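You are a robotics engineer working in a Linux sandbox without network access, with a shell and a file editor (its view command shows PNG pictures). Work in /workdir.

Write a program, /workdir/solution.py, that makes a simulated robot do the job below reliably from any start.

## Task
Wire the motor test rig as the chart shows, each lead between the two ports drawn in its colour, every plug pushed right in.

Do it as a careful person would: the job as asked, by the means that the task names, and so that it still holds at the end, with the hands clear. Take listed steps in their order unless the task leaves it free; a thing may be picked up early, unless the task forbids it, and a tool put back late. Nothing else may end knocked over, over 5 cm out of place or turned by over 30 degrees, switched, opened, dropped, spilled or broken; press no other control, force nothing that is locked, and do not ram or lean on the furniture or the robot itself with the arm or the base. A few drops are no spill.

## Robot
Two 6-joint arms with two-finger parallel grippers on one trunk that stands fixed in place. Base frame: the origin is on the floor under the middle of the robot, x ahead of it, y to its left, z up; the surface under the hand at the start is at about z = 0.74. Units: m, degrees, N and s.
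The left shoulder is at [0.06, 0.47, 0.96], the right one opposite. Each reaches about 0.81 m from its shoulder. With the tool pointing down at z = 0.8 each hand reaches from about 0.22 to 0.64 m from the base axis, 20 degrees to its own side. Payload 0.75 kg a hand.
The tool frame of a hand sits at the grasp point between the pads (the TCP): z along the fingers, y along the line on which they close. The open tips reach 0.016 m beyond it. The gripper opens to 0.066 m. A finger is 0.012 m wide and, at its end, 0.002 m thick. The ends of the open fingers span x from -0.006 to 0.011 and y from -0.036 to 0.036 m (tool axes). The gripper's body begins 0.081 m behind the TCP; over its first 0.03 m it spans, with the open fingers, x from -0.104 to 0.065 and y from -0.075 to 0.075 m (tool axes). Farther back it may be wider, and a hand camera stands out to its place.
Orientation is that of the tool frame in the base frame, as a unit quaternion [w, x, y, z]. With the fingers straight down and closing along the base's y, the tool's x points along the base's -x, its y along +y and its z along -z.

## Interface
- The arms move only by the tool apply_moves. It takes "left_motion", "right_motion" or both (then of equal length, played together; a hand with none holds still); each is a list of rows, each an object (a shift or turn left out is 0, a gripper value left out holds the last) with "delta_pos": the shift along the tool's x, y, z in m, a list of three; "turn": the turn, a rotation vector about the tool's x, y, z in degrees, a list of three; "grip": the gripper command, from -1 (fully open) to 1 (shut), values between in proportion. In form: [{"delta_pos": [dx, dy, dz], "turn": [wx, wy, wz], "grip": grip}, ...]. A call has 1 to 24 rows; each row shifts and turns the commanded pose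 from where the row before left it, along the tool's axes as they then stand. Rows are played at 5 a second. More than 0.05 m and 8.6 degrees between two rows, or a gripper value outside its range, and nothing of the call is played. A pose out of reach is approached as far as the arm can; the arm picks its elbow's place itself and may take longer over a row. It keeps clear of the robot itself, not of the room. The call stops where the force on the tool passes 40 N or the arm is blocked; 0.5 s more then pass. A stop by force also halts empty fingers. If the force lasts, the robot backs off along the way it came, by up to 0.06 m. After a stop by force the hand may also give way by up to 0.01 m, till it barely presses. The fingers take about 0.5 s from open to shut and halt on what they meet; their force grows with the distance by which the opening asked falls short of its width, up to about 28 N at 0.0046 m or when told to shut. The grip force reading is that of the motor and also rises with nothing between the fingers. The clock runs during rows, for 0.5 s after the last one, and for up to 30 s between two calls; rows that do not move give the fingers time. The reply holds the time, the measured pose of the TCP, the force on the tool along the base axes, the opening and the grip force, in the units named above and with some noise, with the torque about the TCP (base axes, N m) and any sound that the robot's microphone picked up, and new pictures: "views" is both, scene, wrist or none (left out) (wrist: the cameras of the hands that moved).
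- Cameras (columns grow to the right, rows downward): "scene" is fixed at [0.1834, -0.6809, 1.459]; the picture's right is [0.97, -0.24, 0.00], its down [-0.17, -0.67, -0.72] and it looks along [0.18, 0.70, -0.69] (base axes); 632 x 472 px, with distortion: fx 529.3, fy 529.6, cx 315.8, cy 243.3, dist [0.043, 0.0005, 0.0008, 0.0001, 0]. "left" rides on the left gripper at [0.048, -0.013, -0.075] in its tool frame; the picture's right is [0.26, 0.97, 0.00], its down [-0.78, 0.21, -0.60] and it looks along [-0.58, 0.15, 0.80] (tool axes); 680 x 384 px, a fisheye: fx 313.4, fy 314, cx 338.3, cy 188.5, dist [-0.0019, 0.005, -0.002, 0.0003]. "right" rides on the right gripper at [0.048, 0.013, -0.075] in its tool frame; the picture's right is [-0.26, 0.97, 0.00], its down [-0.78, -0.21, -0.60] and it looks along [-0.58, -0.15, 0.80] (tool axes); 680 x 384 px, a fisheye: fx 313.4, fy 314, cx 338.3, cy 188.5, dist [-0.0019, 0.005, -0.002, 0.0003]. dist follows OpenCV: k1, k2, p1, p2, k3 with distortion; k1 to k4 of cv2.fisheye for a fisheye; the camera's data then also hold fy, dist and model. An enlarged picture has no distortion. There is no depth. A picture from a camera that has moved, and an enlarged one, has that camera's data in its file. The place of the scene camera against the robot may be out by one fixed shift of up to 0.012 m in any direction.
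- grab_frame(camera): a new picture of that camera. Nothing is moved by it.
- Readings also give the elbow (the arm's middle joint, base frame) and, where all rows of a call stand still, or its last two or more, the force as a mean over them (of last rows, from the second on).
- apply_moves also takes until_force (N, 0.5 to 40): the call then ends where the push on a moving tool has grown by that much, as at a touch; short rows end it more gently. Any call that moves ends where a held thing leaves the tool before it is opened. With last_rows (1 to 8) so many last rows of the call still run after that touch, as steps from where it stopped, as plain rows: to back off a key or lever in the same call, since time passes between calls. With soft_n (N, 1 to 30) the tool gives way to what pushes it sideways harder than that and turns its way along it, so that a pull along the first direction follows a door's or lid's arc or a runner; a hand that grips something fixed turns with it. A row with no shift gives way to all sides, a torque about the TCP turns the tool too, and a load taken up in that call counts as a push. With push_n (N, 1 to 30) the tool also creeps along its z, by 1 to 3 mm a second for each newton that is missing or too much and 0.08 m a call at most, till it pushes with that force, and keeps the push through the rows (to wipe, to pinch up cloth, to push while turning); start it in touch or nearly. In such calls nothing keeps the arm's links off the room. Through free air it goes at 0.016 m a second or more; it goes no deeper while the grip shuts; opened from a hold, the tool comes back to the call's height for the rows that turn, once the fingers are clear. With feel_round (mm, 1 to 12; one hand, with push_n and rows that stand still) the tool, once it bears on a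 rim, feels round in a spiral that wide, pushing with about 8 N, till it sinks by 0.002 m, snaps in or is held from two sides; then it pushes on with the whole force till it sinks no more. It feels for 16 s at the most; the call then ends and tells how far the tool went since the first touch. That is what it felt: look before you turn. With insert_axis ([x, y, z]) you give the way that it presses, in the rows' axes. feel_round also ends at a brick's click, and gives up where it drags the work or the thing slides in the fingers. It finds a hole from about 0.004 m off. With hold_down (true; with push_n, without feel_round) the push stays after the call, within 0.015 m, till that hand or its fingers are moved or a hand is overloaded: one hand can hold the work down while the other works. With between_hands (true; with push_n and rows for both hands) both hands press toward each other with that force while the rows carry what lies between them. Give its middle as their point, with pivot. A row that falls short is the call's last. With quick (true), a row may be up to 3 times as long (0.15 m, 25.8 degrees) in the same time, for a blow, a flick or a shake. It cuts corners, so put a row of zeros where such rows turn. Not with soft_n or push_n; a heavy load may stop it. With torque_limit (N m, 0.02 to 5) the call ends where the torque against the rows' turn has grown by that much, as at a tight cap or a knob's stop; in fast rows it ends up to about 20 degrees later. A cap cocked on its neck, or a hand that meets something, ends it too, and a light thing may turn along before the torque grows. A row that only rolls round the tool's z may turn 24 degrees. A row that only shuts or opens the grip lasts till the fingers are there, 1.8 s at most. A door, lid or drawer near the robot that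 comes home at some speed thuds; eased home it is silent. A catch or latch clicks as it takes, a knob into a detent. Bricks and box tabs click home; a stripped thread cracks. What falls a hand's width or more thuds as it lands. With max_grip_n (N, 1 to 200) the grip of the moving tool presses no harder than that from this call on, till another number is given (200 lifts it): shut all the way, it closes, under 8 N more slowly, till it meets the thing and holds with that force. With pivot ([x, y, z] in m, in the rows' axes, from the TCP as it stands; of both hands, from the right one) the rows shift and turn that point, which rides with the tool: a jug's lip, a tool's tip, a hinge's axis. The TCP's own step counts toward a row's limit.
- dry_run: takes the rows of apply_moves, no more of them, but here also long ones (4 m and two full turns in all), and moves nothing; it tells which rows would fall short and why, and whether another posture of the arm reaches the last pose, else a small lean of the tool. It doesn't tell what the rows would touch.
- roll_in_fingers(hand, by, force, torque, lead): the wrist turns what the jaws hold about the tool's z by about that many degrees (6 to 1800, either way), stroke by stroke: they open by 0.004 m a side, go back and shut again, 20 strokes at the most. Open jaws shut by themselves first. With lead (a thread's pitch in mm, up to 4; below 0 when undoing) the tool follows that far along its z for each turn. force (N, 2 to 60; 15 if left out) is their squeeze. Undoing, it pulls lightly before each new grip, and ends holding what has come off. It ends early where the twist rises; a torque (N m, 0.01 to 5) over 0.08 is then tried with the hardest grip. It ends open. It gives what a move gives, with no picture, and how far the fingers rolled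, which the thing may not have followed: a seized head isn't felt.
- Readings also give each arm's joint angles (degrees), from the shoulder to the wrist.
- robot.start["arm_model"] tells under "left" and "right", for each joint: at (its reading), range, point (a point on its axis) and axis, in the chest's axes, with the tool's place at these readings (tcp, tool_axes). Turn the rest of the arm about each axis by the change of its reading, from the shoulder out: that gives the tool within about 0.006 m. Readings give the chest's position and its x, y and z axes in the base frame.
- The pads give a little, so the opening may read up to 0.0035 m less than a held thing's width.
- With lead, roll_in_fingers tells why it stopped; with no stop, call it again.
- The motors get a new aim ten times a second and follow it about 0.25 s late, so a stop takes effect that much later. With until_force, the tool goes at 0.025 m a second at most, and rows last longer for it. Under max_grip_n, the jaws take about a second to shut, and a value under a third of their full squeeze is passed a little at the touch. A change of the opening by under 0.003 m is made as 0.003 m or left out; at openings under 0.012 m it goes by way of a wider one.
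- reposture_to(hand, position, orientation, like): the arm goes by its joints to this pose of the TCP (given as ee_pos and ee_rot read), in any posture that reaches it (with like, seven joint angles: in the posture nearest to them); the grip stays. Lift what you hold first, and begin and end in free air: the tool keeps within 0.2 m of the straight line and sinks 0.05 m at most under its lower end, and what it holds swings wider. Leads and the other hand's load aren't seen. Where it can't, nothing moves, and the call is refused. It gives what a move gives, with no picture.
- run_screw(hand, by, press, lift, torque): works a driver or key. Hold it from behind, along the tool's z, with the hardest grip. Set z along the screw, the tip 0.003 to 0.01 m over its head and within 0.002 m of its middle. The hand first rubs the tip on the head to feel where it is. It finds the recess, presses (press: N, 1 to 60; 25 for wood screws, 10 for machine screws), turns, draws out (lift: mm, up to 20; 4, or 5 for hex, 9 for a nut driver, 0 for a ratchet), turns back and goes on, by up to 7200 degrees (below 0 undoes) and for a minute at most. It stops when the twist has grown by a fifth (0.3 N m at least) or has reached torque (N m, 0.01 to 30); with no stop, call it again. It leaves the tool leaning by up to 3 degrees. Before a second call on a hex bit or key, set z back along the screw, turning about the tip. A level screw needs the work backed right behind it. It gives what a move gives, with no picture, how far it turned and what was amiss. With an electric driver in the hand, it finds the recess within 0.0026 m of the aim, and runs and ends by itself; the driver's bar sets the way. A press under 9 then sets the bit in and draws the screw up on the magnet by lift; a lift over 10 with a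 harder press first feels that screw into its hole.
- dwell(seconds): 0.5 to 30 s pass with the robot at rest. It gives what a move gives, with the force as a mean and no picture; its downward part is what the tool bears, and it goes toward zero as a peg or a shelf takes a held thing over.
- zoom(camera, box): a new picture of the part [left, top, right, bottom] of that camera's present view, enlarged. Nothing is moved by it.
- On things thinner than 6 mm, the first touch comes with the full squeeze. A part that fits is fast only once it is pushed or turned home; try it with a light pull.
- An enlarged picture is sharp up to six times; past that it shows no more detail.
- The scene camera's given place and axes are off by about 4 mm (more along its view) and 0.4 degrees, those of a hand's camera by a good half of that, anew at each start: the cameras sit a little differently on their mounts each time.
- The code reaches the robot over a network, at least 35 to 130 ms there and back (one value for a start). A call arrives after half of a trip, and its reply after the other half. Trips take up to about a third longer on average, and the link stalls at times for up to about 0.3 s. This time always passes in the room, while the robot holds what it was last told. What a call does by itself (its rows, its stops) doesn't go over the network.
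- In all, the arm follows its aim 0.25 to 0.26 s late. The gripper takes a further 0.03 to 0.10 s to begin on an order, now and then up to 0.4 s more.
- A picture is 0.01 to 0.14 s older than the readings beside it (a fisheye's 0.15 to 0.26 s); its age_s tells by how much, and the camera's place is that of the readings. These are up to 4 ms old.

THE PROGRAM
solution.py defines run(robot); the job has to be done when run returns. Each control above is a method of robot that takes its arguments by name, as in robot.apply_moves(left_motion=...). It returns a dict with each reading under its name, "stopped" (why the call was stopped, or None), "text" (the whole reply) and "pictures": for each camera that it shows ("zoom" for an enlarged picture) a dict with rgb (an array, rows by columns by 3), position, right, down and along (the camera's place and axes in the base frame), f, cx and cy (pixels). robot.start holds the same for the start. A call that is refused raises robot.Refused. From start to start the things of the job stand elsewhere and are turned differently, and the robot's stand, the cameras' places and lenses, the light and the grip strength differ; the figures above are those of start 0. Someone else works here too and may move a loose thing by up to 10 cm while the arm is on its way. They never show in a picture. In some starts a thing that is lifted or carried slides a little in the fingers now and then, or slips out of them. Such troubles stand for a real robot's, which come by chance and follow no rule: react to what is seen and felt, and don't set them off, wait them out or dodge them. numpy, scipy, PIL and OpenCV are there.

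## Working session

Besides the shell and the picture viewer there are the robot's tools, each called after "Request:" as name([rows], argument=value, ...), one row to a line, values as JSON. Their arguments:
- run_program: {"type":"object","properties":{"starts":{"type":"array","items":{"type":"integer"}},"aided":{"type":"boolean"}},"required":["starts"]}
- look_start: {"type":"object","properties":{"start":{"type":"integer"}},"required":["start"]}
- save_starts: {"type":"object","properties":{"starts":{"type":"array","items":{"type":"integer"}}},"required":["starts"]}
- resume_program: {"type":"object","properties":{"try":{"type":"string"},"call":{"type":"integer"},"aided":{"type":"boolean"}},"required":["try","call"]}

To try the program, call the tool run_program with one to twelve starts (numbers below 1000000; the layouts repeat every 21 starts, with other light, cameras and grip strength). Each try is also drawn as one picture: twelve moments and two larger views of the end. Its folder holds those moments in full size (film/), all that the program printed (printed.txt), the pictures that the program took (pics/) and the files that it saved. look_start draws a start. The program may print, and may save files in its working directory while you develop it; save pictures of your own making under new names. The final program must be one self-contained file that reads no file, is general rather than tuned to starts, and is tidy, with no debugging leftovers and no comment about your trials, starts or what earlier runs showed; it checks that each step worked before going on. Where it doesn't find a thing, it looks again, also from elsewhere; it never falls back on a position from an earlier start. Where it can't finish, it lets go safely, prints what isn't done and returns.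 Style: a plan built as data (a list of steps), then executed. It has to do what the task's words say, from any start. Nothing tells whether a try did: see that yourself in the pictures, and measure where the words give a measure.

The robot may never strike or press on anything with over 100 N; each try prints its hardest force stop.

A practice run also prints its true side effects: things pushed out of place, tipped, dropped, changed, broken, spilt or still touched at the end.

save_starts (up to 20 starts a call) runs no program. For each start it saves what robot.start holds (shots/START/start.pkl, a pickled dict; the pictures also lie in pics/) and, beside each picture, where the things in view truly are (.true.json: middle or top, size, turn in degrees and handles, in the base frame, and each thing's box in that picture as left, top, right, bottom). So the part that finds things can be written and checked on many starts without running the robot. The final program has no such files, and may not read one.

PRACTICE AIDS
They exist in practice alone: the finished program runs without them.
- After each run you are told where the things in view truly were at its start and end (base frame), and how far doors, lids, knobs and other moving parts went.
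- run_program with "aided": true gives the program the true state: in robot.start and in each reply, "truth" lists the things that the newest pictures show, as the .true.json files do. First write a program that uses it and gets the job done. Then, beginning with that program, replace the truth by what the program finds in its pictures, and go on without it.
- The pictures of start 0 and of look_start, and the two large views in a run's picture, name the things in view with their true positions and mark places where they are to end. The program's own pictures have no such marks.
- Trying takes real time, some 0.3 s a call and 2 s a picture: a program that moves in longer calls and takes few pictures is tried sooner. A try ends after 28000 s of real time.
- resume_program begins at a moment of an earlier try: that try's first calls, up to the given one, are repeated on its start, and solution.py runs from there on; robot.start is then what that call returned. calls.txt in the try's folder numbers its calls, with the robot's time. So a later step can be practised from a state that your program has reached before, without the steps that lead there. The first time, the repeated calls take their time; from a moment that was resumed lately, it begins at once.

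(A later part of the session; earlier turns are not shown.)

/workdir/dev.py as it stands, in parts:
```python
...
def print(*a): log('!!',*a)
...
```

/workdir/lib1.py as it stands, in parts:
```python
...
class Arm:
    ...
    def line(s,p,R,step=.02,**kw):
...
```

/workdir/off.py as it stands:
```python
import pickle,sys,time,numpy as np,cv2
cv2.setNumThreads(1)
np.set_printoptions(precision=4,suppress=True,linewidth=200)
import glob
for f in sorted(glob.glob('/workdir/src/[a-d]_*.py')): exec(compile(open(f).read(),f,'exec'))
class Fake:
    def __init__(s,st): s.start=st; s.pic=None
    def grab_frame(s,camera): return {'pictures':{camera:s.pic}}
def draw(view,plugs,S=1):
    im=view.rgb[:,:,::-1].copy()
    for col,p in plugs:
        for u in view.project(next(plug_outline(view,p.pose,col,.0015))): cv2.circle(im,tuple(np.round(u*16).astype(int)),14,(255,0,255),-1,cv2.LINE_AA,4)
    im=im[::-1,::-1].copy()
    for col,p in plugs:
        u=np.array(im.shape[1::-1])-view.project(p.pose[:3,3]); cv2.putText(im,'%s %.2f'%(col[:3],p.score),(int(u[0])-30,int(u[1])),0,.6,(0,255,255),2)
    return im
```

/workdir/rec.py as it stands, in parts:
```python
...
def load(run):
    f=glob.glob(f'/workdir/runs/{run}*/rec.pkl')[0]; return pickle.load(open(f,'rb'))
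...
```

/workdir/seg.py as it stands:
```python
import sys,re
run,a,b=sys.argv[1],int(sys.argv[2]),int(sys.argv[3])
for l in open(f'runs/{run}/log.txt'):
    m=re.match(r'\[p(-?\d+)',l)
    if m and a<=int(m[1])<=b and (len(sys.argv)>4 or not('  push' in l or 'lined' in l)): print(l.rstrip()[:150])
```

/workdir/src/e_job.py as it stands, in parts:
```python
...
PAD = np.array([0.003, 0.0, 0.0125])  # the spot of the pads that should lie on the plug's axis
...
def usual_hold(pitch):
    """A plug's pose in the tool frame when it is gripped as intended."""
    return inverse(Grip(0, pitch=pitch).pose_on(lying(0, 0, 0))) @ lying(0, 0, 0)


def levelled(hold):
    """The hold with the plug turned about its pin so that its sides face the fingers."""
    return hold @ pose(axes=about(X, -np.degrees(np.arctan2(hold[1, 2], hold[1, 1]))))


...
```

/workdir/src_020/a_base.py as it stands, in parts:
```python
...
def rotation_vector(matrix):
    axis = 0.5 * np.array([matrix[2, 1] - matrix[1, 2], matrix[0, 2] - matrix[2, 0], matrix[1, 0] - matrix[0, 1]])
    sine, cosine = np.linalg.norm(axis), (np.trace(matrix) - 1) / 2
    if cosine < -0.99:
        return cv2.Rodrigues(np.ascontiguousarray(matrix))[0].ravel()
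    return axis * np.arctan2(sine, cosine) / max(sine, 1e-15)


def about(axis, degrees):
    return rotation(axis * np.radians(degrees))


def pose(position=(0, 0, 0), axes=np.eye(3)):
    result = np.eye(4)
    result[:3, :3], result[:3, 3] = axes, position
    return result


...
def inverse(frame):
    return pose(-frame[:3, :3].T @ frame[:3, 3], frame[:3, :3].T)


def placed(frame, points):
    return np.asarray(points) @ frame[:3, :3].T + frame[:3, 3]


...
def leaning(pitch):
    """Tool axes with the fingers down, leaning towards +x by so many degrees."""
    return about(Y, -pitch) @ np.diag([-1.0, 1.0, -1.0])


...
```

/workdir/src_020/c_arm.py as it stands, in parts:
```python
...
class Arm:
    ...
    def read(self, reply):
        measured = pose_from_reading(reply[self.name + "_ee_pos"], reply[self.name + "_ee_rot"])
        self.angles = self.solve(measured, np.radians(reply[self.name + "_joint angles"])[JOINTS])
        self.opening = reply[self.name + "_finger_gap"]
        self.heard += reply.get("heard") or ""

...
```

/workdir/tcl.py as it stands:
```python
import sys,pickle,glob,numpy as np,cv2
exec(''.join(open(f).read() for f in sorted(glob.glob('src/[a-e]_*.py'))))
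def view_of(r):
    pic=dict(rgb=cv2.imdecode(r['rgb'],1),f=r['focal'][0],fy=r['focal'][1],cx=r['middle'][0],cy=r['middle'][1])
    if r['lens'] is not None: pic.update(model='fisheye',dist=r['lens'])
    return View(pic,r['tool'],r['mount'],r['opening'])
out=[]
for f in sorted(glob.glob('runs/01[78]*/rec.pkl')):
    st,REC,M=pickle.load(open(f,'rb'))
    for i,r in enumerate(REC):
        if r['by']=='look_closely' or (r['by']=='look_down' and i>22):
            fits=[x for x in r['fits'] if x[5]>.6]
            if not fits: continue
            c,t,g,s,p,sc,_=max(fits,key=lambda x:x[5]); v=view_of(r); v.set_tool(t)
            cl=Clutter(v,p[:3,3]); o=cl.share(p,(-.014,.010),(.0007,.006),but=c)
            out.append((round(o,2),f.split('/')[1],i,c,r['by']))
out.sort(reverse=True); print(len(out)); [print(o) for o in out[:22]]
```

View /workdir/v/a.png

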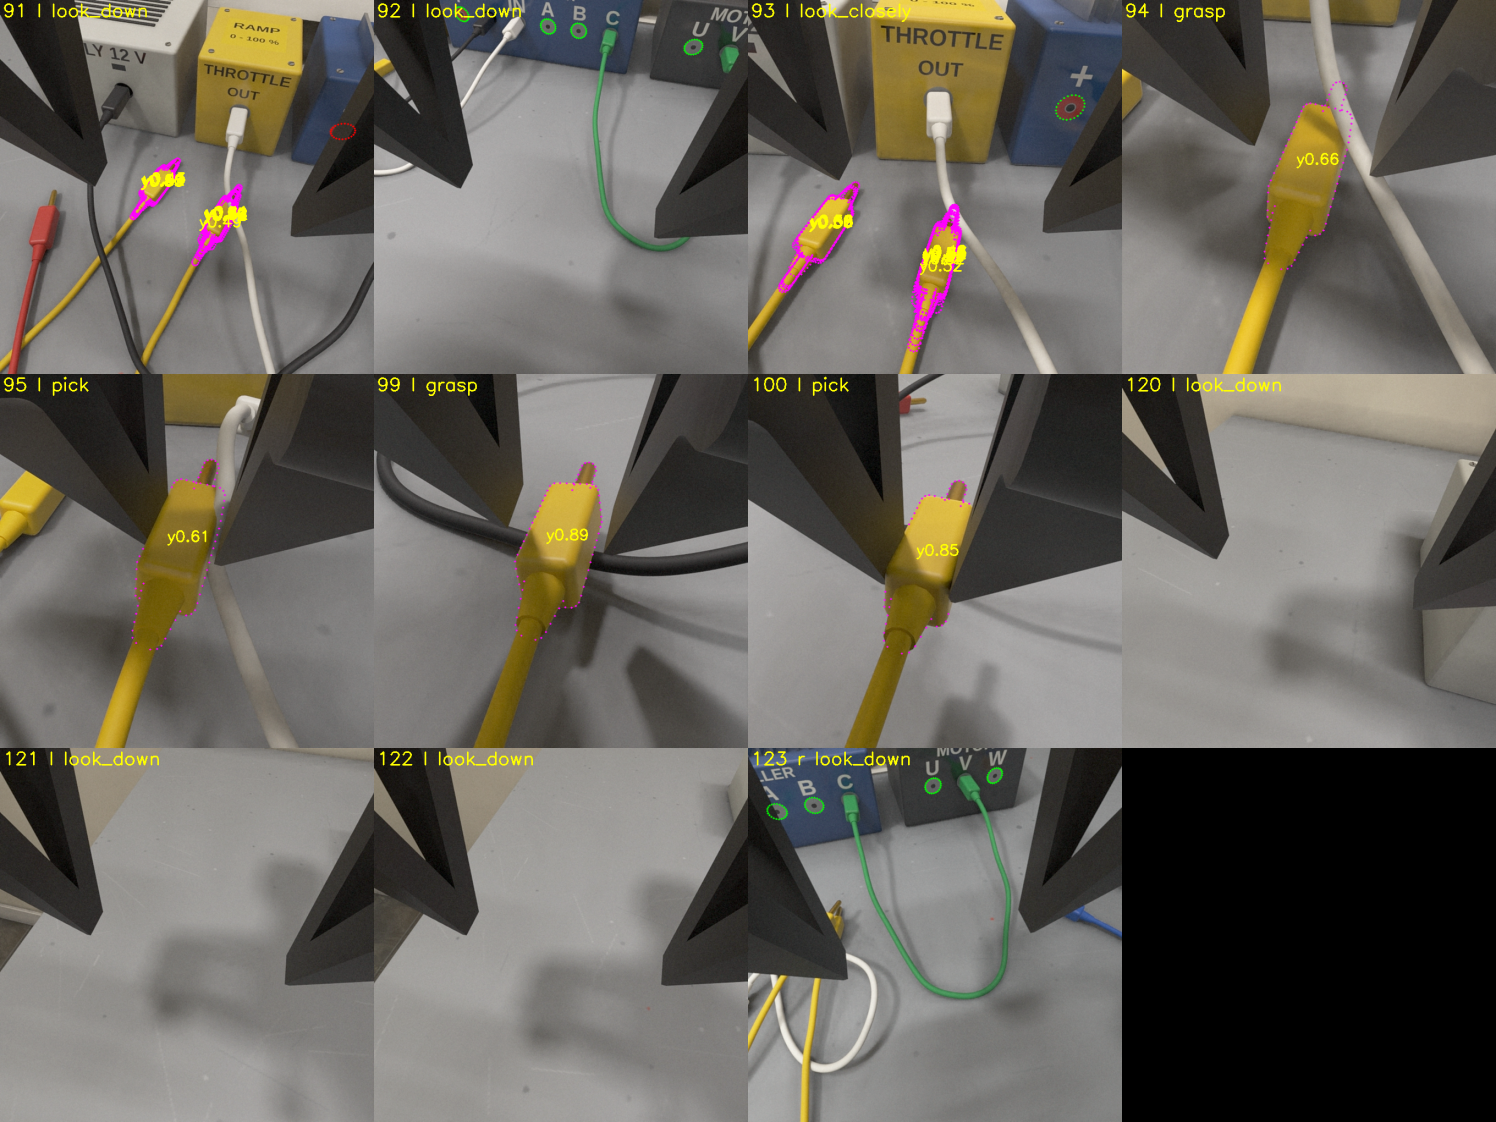

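```bash
cd /workdir && cat > gs.py <<'EOF'
import pickle,glob,numpy as np,re
rows=[]
for f in sorted(glob.glob('runs/01[5-9]*/rec.pkl')+glob.glob('runs/02*/rec.pkl')):
    st,REC,M=pickle.load(open(f,'rb'))
    for k,m in enumerate(M):
        if m['by'][-2:]==['grasp','grip']:
            o=m['reply'][m['arm']+'_finger_gap']; n=M[k+1] if k+1<len(M) else m
            r=REC[m['pic']] if m['pic']<len(REC) else None
            sc=max([x[5] for x in r['fits']],default=0) if r and r['by']=='pick' else -1
            rows.append((f.split('/')[1],m['pic'],m['by'][0],REC[m['pic']-1]['fits'][0][0],round(o*1000,1),round(n['reply'][m['arm']+'_finger_gap']*1000,1),n['by'][-2:],round(sc,2)))
o=np.array([r[4] for r in rows]); print(len(o)); 
import collections; print(sorted(collections.Counter(o.tolist()).items()))
for r in rows:
    if not 10.4<r[4]<11.4: print(r)
EOF
python3 gs.py
```

```text
704
[(0.0, 2), (0.1, 1), (10.6, 11), (10.7, 21), (10.8, 198), (10.9, 277), (11.0, 97), (11.1, 46), (11.2, 25), (11.4, 2), (11.6, 1), (12.8, 1), (13.0, 1), (14.1, 1), (14.6, 2), (14.8, 2), (15.0, 1), (15.2, 3), (15.3, 1), (15.4, 8), (15.6, 2), (15.7, 1)]
('016_start2', 104, 'pick', 'red', 13.0, 22.0, ['release', 'move'], -1)
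('016_start7', 116, 'pick', 'green', 0.0, 22.0, ['release', 'move'], -1)
('016_start7', 119, 'pick', 'green', 0.1, 22.1, ['release', 'move'], -1)
('016_start7', 130, 'pick', 'green', 0.0, 21.8, ['release', 'move'], -1)
('017_start10', 167, 'pick', 'blue', 14.1, 22.0, ['release', 'move'], -1)
('017_start10', 200, 'pick', 'yellow', 11.4, 11.0, ['pick', 'move'], np.float64(0.65))
('017_start13', 124, 'pick', 'black', 15.2, 22.2, ['release', 'move'], -1)
('018_start33', 56, 'pick', 'white', 14.8, 21.8, ['release', 'move'], -1)
('018_start33', 59, 'pick', 'white', 15.4, 22.4, ['release', 'move'], -1)
('018_start33', 62, 'pick', 'white', 15.3, 22.3, ['release', 'move'], -1)
('019_start43', 89, 'make_sure', 'yellow', 15.2, 22.2, ['release', 'move'], -1)
('019_start43', 91, 'make_sure', 'yellow', 15.0, 22.0, ['release', 'move'], -1)
('019_start43', 93, 'make_sure', 'yellow', 14.8, 21.8, ['release', 'move'], -1)
('019_start43', 95, 'make_sure', 'yellow', 14.6, 21.6, ['release', 'move'], -1)
('019_start45', 48, 'pick', 'white', 15.4, 22.4, ['release', 'move'], -1)
('019_start45', 52, 'pick', 'white', 15.4, 22.4, ['release', 'move'], -1)
('019_start45', 56, 'pick', 'white', 15.4, 22.4, ['release', 'move'], -1)
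('019_start45', 65, 'pick', 'white', 15.4, 22.4, ['release', 'move'], -1)
('019_start47', 135, 'pick', 'blue', 15.2, 22.2, ['release', 'move'], -1)
('019_start49', 76, 'pick', 'white', 15.4, 22.4, ['release', 'move'], -1)
('019_start49', 97, 'pick', 'white', 15.4, 22.4, ['release', 'move'], -1)
('019_start51', 93, 'pick', 'yellow', 11.4, 11.1, ['pick', 'move'], np.float64(0.69))
('019_start51', 157, 'pick', 'white', 15.6, 21.6, ['release', 'move'], -1)
('020_start49', 59, 'pick', 'white', 15.7, 15.7, ['pick', 'move'], np.float64(0.71))
('020_start49', 95, 'pick', 'yellow', 12.8, 12.8, ['pick', 'move'], np.float64(0.61))
('020_start54', 119, 'pick', 'yellow', 14.6, 11.1, ['pick', 'move'], np.float64(0.85))
('020_start60', 116, 'pick', 'yellow', 15.6, 15.6, ['pick', 'move'], np.float64(0.84))
('020_start60', 121, 'pick', 'yellow', 15.4, 15.4, ['pick', 'move'], np.float64(0.84))
('020_start61', 89, 'pick', 'yellow', 11.6, 11.4, ['pick', 'move'], np.float64(0.78))
```

```bash
cd /workdir && python3 seg.py 020_start49 55 70 v | cut -c1-220; echo; python3 seg.py 020_start60 108 135 v | cut -c1-220; python3 rec.py 020_start60 4 .55 113:116,118:121,124:127 
```

```text
[p55 c179]  inspect [-0.2  0.2 -0.2] 0.76 port 2 [2]
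[p56 c181] found [320.  109.3 750.7] -96;
[p56 c181] pick left 20 0 0.0 [320.  109.3 750.7] -96
[p57 c183]  style 1
[p59 c190]  hold [-3.1  0.2 15. ] [-44.1  19.    7.9] 0.0157 0.71
[p59 c190] plug_in 5
[p59 c190] !! white lead: the white plug sits badly in the fingers
[p59 c190] lay_down [394.  120.3 746. ] 0
[p60 c197] found [448.3  76.4 744.8] -41;
[p60 c197] pick left 20 0 0.0 [448.3  76.4 744.8] -41
[p63 c206]  hold [ 3.7  0.2 17.5] [-0.4 21.1 -0.8] 0.0109 0.84
[p63 c206] plug_in 5
[p64 c209] !! white lead: the white plug sits badly in the fingers
[p64 c209] lay_down [344.  107.8 746. ] 0
[p65 c215] found [351.3  99.5 744.2] -60;
[p65 c215] pick left 15 0 0.2 [351.3  99.5 744.2] -60
[p68 c224]  hold [ 1.7  0.3 15.2] [-0.4 15.3  0. ] 0.0112 0.79
[p68 c224] plug_in 5

[p109 c348]  inspect [-0.4  1.  -0.5] 0.65 port 9 []
[p110 c355]   push 7 tip [13.8  0.3 -1.4] rot [-0.   0.1 -0.1] F [ 0. -5.  5.]
[p110 c356]   push 10 tip [12.4  0.6 -1.4] rot [-0.1  0.1 -0.1] F [-0. -7.  6.]
[p110 c357]   push 0 tip [12.4  0.5 -1.5] rot [-0.3  0.1 -0.6] F [-4. -3.  4.]
[p110 c358] heard pop
[p110 c358] hoist right [369.6 -47.8 746. ] 65 -1.0 0
[p110 c361] plug_in 9
[p111 c364] !! yellow lead: the yellow plug sits badly in the fingers
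[p111 c364] lay_down [357.1 -47.8 746. ] 0
[p112 c370] found [357.7 -46.6 748.7] 12; [ 418.  -109.9  745.8] 29;
[p113 c372] pick right 25 0 -0.6 [357.7 -46.6 748.7] 12
[p114 c374]  style 1
[p116 c381]  hold [-3.6 -0.1 16.2] [-46.4  23.1  10.1] 0.0156 0.84
[p116 c381] hoist right [369.5 -47.8 746. ] 65 -1.0 0
[p116 c384] plug_in 9
[p116 c384] !! yellow lead: the yellow plug sits badly in the fingers
[p116 c384] !! yellow lead: there is no place to lay the plug down
[p117 c390] found [412.  -84.  745.4] 28; [357.2 -45.4 747.6] 12;
[p118 c392] pick right 25 0 -0.6 [357.2 -45.4 747.6] 12
[p119 c394]  style 4
[p121 c401]  hold [-3.7 -0.1 19.7] [-39.6  24.1   8.5] 0.0154 0.84
[p121 c401] hoist right [369.5 -47.8 746. ] 65 -1.0 0
[p121 c404] plug_in 9
[p121 c404] !! yellow lead: the yellow plug sits badly in the fingers
[p121 c404] lay_down [ 344.5 -110.3  746. ] 35
[p121 c405] !! yellow lead: the right arm was stopped: out of reach
[p122 c415] found [400.  -96.2 745.5] 19; [360.2 -44.7 747.4] 13;
[p123 c417] pick right 25 0 -0.6 [400.  -96.2 745.5] 19
[p126 c426]  hold [ 1.1 -0.1 14.6] [ 0.1 25.   0.1] 0.0108 0.73
[p126 c426] hoist right [369.4 -35.5 746. ] 65 -1.0 0
[p126 c429] plug_in 9
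[p128 c434]  lined tip [-5.6  0.1  0.5] rot [ 0.3 -0.8  0.2] F [-7. -5.  2.]  [ 1.2 -0.1 14.7] [-0.  17.8 -0.1] 0.85 [9]
[p128 c435]   push 3 tip [ 6.3  0.6 -0.9] rot [-0.3  0.3 -0.1] F [-14.  -6.   2.]
[p128 c436]   push 13 tip [15.9  0.3  0.4] rot [ 0.3 -0.1 -0. ] F [-12.  -0.  -4.] snap
[p128 c437]   push 18 tip [16.9  0.5  0.8] rot [ 0.5 -0.2  0.2] F [-15.   0.  -7.]
[p128 c438]   push 0 tip [17.   0.7  0.9] rot [ 0.5 -0.2  0.2] F [-11.  -8.   5.]
[p129 c441]  inspect [-0.1  0.5 -0.4] 0.72 port 9 []
[p130 c443] found [359.1 -49.1 744.9] 69;
[p130 c443] pick right 20 0 0.0 [359.1 -49.1 744.9] 69
[p133 c452]  hold [ 2.1 -0.2 15.1] [-0.1 20.2  0.1] 0.0108 0.82
[p133 c452] plug_in 6
[p135 c457]  lined tip [-7.2 -0.3  0.4] rot [12.2  0.   0.1] F [ -7. -10.   1.]  [ 2.3 -0.1 14.8] [-0.4 20.4 -0.1] 0.79 [6]
[p135 c458]   push 3 tip [ 6.2  0.5 -1. ] rot [11.6  0.2 -0.2] F [-14. -10.   2.]
[p135 c459]   push 13 tip [16.6  0.1 -0.3] rot [11.7 -0.2 -0.1] F [-10.   1.  -4.] snap
[p135 c460]   push 18 tip [17.1 -0.1  0.3] rot [11.8 -0.2 -0.2] F [-8.  8. -5.]
[p135 c461]   push 0 tip [17.1  0.2  0.3] rot [11.5 -0.2 -0.2] F [-8. -7.  4.]
```

View /workdir/v/a.png

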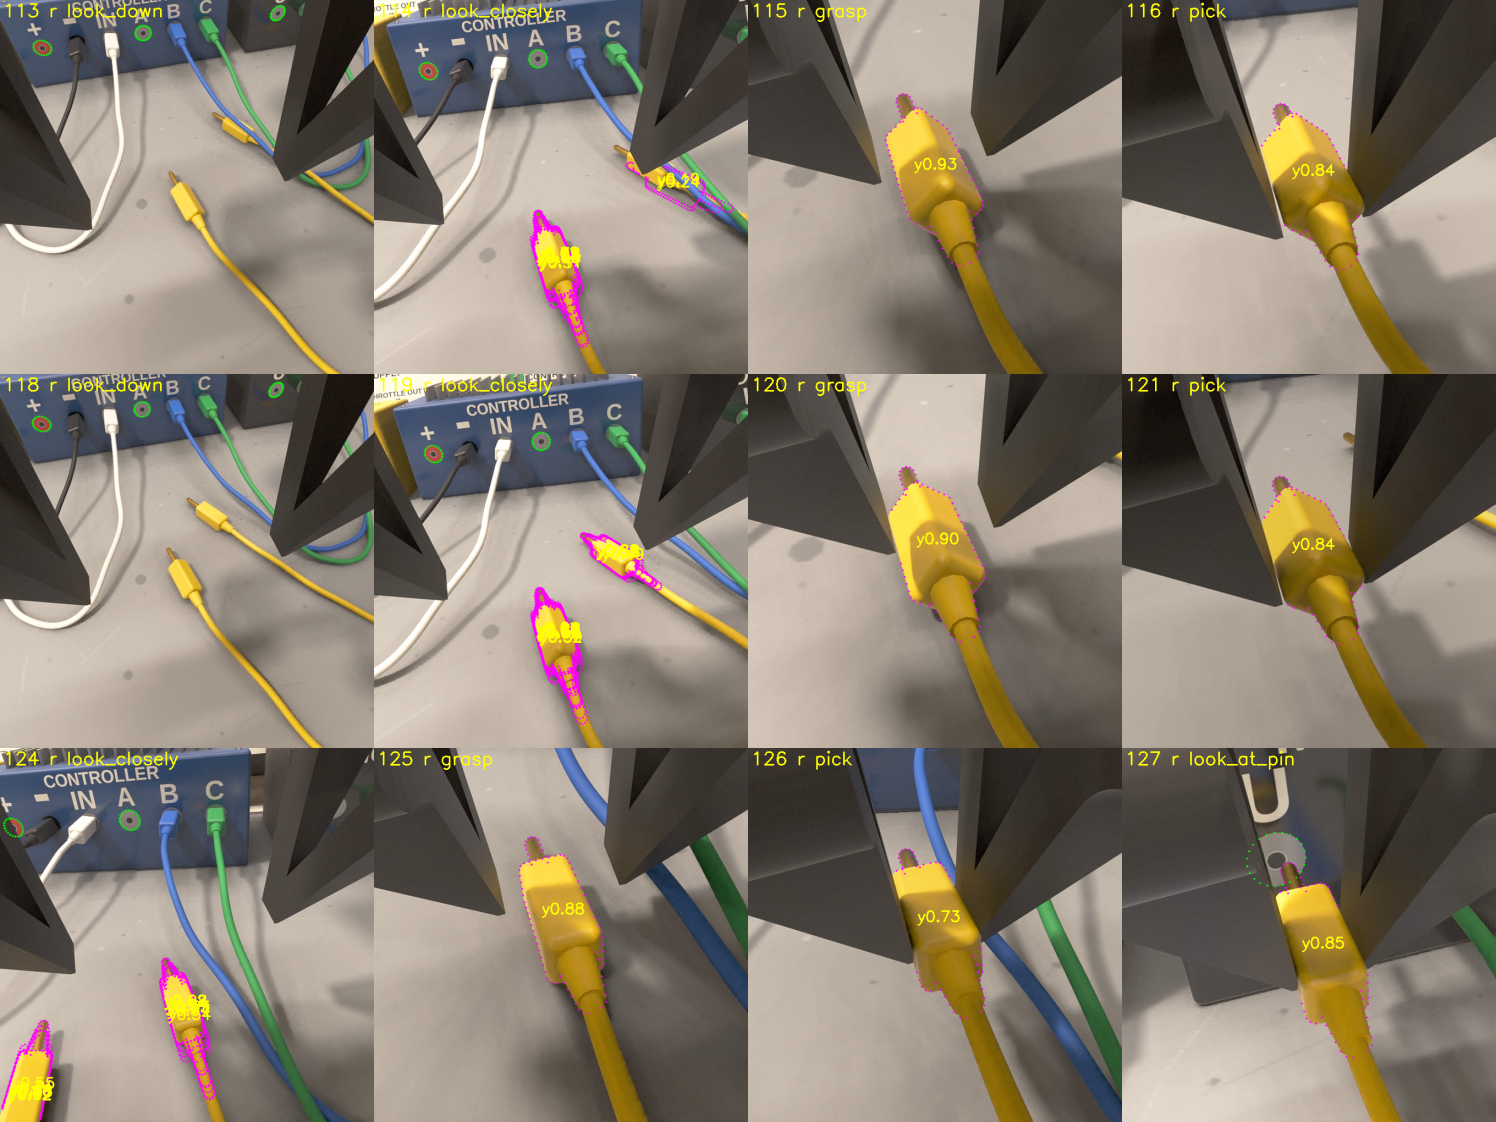

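```bash
cd /workdir && cat > t1.py <<'EOF'
exec(open('tcl.py').read().split('out=[]')[0])
h=usual_hold(20)@pose(axes=about(X,10)); print(levelled(h)[1,:3])
for run,i in (('020_start49',64),('020_start60',111),('020_start49',100)):
    st,REC,M=pickle.load(open(f'runs/{run}/rec.pkl','rb'))
    r=REC[i]; c,t,g,s,p,sc,_=max(r['fits'],key=lambda x:x[5]); h=inverse(t)@p
    print(run,i,r['by'],sc,r['opening'],(h[:3,3]*1000).round(1),np.degrees(rotation_vector(h[:3,:3]@leaning(0).T)).round(1), (placed(inverse(levelled(h)),PAD)*1000).round(1))
EOF
python3 t1.py; grep -c "sits badly" runs/0{18,19,20}*/log.txt | grep -v ":0"
```

```text
[ 0.          0.93969262 -0.34202014]
020_start49 64 look_at_pin 0.8085106382978723 0.0109 [ 3.6  0.3 17.8] [-0.8 21.  -0.4] [-1.3 -0.1  5.2]
020_start60 111 look_at_pin 0.8415841584158416 0.0108 [ 1.8 -0.  13.7] [-0.  15.8 -0.1] [-1.5  0.   0.8]
020_start49 100 pick 0.8505747126436781 0.0109 [-2.5  0.  20.9] [ 0.5 25.3 -0. ] [-8.5 -0.1  5.2]
runs/018_start18/log.txt:1
runs/018_start32/log.txt:1
runs/018_start33/log.txt:1
runs/019_start42/log.txt:1
runs/019_start44/log.txt:1
runs/019_start45/log.txt:1
runs/019_start46/log.txt:3
runs/019_start49/log.txt:4
runs/019_start51/log.txt:1
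runs/020_start45/log.txt:1
runs/020_start49/log.txt:4
runs/020_start53/log.txt:1
runs/020_start55/log.txt:1
runs/020_start56/log.txt:1
runs/020_start60/log.txt:3
```

```bash
cd /workdir && cat > t1.py <<'EOF'
exec(open('tcl.py').read().split('out=[]')[0])
np.set_printoptions(precision=3,suppress=True,linewidth=200)
st,REC,M=pickle.load(open(f'runs/020_start49/rec.pkl','rb'))
for m in M:
    if 340<=m['call']<=402:
        r=m['reply']; a=m['arm']
        print(m['call'],m['pic'],a,m['by'],m['n'],m['tool'][:3,3],np.round(r[a+'_joint angles']),np.round(r[a+'_contact_force']),r['stopped'] and r['text'][:300], r.get('heard'))
EOF
python3 t1.py | cut -c1-260 | sed -n '1,8p;30,50p'
```

```text
340 101 left ['lay_out_and_plug_in', 'hoist', 'move'] 17 [ 0.381 -0.078  1.16 ] [ 70.  24.   0.  60. -49.  45.  48.] [-4. 11. -3.] None None
341 101 left ['lay_out_and_plug_in', 'hoist', 'move'] 14 [ 0.41  -0.001  0.963] [ 61.  22.   0.  93. -54.  25.  62.] [ 1. -2.  2.] None None
342 101 left ['set_down', 'travel', 'move'] 9 [0.395 0.04  0.781] [ 61.  45.   0.  79. -32.  49.  75.] [-3.  5.  4.] None None
343 101 left ['lay_down', 'set_down', 'move'] 3 [0.4   0.033 0.775] [ 61.  46.   0.  78. -33.  46.  76.] [-5.  6. 12.] None None
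344 101 left ['set_down', 'release', 'move'] 4 [0.391 0.033 0.817] [ 62.  41.   0.  80. -31.  50.  75.] [ 6. -8. -4.] None None
345 101 left ['set_down', 'release', 'grip'] 0 [0.39  0.034 0.817] [ 62.  41.   0.  80. -31.  50.  74.] [ 2. -3. -4.] None None
346 101 left ['look_down', 'travel', 'move'] 6 [0.354 0.022 0.867] [59. 41.  0. 65. -6. 72. 55.] [-4.  5.  1.] None None
348 102 left ['look_down', 'travel', 'move'] 4 [ 0.375 -0.015  0.845] [ 66.  45.   0.  65. -27.  61.  71.] [-4. 10.  1.] None None
387 119 right ['look_down', 'travel', 'move'] 5 [ 0.294 -0.41   0.869] [ 14. -11.   0. 143.  -0.  46.  14.] [ 7. -1. -0.] None None
389 120 right ['park', 'travel', 'move'] 5 [ 0.329 -0.4    0.981] [ 13. -13.   0. 120.   2.  76.  12.] [-4. -1. -3.] None None
390 120 left ['look_down', 'travel', 'move'] 10 [0.513 0.478 0.856] [ -0.  20.   0. 105.  -0.  41.  -6.] [-6. -0.  2.] None None
392 121 left ['look_down', 'travel', 'move'] 5 [0.413 0.546 0.866] [-12.   9.   0. 118.   0.  48. -18.] [ 6.  1. -3.] None None
394 122 left ['look_down', 'travel', 'move'] 5 [0.297 0.545 0.869] [-18. -10.   0. 141.   1.  44. -24.] [ 6.  1. -2.] None None
396 123 left ['park', 'travel', 'move'] 8 [0.33  0.4   0.981] [ 15. -12.   0. 119.  -1.  74.  10.] [-6.  2. -3.] None None
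397 123 right ['look_down', 'travel', 'move'] 9 [ 0.366 -0.458  0.936] [  0.  -6.   0. 122.   3.  64.   2.] [-5. -1. -2.] time: 710.7
left_ee_pos: [0.3318, 0.3996, 0.9821]
left_ee_rot: [-0.001, 0.047, 0.999, 0.01]
left_contact_force: [-1.4, 0.1, -1.0]
left_wrist_torque: [-0.02, -0.22, -0.02]
left_finger_gap: 0.0656
left_finger_force: 0.0
left_joint angles: [15.2, -12.3, 0.0, 118.6, -1.0, 74.2, 10.0]
left_elbow: [0.054, None
398 123 right ['look_down', 'travel', 'move'] 1 [ 0.367 -0.458  0.936] [  0.  -6.   0. 122.   3.  64.   2.] [-9. -1. -2.] None None
400 123 right ['look_down', 'travel', 'move'] 18 [ 0.326 -0.036  0.865] [59. 35.  0. 76. -2. 69. 60.] [-4. -9. -1.] None None
402 124 right ['look_down', 'travel', 'move'] 3 [0.295 0.013 0.867] [64. 41.  0. 66. -2. 74. 65.] [ -5. -12.  -1.] None None
```

```bash
cd /workdir && cat > t1.py <<'EOF'
exec(open('tcl.py').read().split('out=[]')[0])
st,REC,M=pickle.load(open(f'runs/020_start49/rec.pkl','rb'))
for m in M:
    if m['call']==397: print(m['reply']['text'])
print(st['pictures']['scene']['position'])
cv2.imwrite('v/a.png',np.hstack([cv2.resize(st['pictures']['scene']['rgb'][:,:,::-1],None,fx=1.4,fy=1.4)]))
EOF
python3 t1.py; ls runs/020_start49 runs/020_start49/film; grep -n "^39[5-9]" runs/020_start49/calls.txt | cut -c1-300; ls start0 start0/pics; cat start0/pics/000_scene.json
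```

```text
time: 710.7
left_ee_pos: [0.3318, 0.3996, 0.9821]
left_ee_rot: [-0.001, 0.047, 0.999, 0.01]
left_contact_force: [-1.4, 0.1, -1.0]
left_wrist_torque: [-0.02, -0.22, -0.02]
left_finger_gap: 0.0656
left_finger_force: 0.0
left_joint angles: [15.2, -12.3, 0.0, 118.6, -1.0, 74.2, 10.0]
left_elbow: [0.054, 0.471, 1.2661]
right_ee_pos: [0.3588, -0.4591, 0.9361]
right_ee_rot: [0.003, 0.027, 0.999, 0.027]
right_contact_force: [-4.6, -1.3, -1.9]
right_wrist_torque: [0.06, -0.27, -0.15]
right_finger_gap: 0.0656
right_finger_force: 0.3
right_joint angles: [0.0, -6.3, 0.0, 121.8, 3.4, 64.1, 1.6]
right_elbow: [0.087, -0.47, 1.2651]
right joints allow a turn about the tool's z of: [170.0, -170.0]
chest position: [0.0002, -0.0002, 0.9601]
chest axes: [[1.0, 0.0001, 0.0001], [-0.0001, 1.0, 0.0], [-0.0001, 0.0, 1.0]]
stops so far: 2, the hardest at 56 N
stopped in row 6 (right hand): the force on the tool passed its limit at 56 N (the readings are from after the stop); the commanded pose is now the measured one
[0.0451 0.0987 1.7424]
runs/020_start49:
calls.txt
end.png
film
film.png
log.txt
pics
printed.txt
rec.pkl
solution.py

runs/020_start49/film:
00_0s.png
01_38s.png
02_92s.png
03_137s.png
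04_219s.png
05_312s.png
06_487s.png
07_672s.png
08_829s.png
09_976s.png
10_1203s.png
11_1351s.png
395:395 706.2 s zoom
396:396 708.9 s apply_moves
397:397 710.7 s apply_moves
398:398 711.8 s apply_moves
399:399 712.6 s reposture_to
start0:
pics

start0/pics:
000_left.json
000_left.png
000_right.json
000_right.png
000_scene.json
000_scene.png
{"position": [0.1834, -0.6809, 1.459], "right": [0.9702, -0.2424, 0.0], "down": [-0.167, -0.6686, -0.7246], "along": [0.1756, 0.703, -0.6892], "f": 529.3, "cx": 315.8, "cy": 243.3, "fy": 529.6, "dist": [0.043, 0.0005, 0.0008, 0.0001, 0], "model": "radial", "age_s": 0.128}
```

View /workdir/v/a.png

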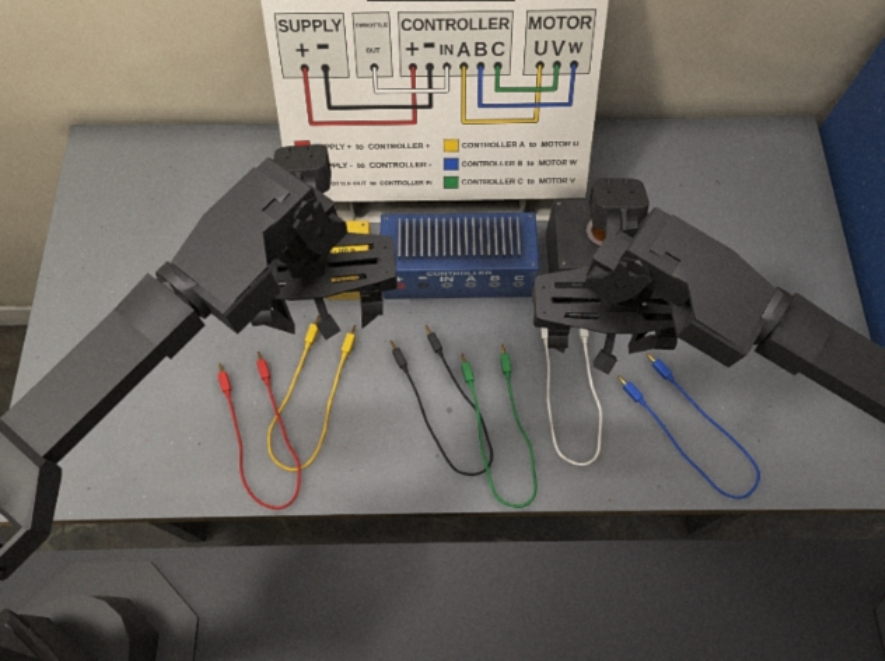

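```bash
cd /workdir && ls shots | tr '\n' ' '; cat > t1.py <<'EOF'
import pickle,glob,numpy as np,cv2,json,re
from plot import grid as G
ims=[]
for s in range(20):
    try: st=pickle.load(open(f'shots/{s}/start.pkl','rb'))
    except Exception as e: print(s,e); continue
    p=st['pictures']['scene']
    xs,ys=np.meshgrid(np.arange(1.0,0.1,-.004),np.arange(0.95,-0.85,-.004),indexing='ij')
    P=np.stack([xs,ys,0*xs+.74],-1)-np.array(p['position'])
    L=P@np.array([p['right'],p['down'],p['along']]).T
    u=L[...,:2]/np.maximum(L[...,2:],1e-3); r2=(u**2).sum(-1,keepdims=True); d=p.get('dist',[0,0]); u=u*(1+d[0]*r2+d[1]*r2**2)
    px=(u*p['f']+[p['cx'],p['cy']]).astype(np.float32)
    im=cv2.remap(p['rgb'][:,:,::-1].copy(),px,None,cv2.INTER_LINEAR)
    for y in (-.6,-.5,-.4,0,.4,.5,.6,.7):
        c=int((0.95-y)/.004); cv2.line(im,(c,205),(c,224),(0,255,255),1); cv2.putText(im,str(int(y*10)),(c-6,200),0,.35,(0,255,255),1)
    cv2.putText(im,str(s),(5,25),0,.8,(0,255,255),2); ims.append(im)
G(ims,4,'v/a.png')
EOF
python3 t1.py; for s in runs/01[5-8]*; do echo -n "$s "; grep -h " cal left" $s/log.txt | sed 's/.*\] \[/[/' ; done | head -40
```

```text
0 1 10 11 12 13 14 15 16 17 18 19 2 3 4 5 6 7 8 9 runs/015_start3 [0.5306 0.0771 0.0092]
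runs/015_start4 [ 0.5389 -0.0812 -0.0073]
runs/015_start5 [0.5362 0.0729 0.0039]
runs/015_start6 [ 0.5308 -0.0309 -0.0068]
runs/016_start0 [ 0.4822 -0.0236  0.0082]
runs/016_start1 [0.5368 0.124  0.0009]
runs/016_start2 [ 0.5376 -0.0271  0.0028]
runs/016_start7 [0.5359 0.0743 0.0085]
runs/016_start8 [ 0.4835  0.0195 -0.0043]
runs/016_start9 [0.4878 0.0224 0.0023]
runs/017_start10 [0.5283 0.0732 0.0023]
runs/017_start13 [ 0.4857  0.0596 -0.0176]
runs/018_start14 [ 0.4758  0.0199 -0.0084]
runs/018_start17 [0.5354 0.0273 0.0062]
runs/018_start18 [ 0.5392 -0.0312 -0.0113]
runs/018_start19 [0.5282 0.0252 0.0042]
runs/018_start32 [0.5277 0.1281 0.0079]
runs/018_start33 [0.4826 0.0234 0.0101]
runs/018_start36 [ 0.5361  0.069  -0.0146]
runs/018_start37 [ 0.5373 -0.0303 -0.0019]
```

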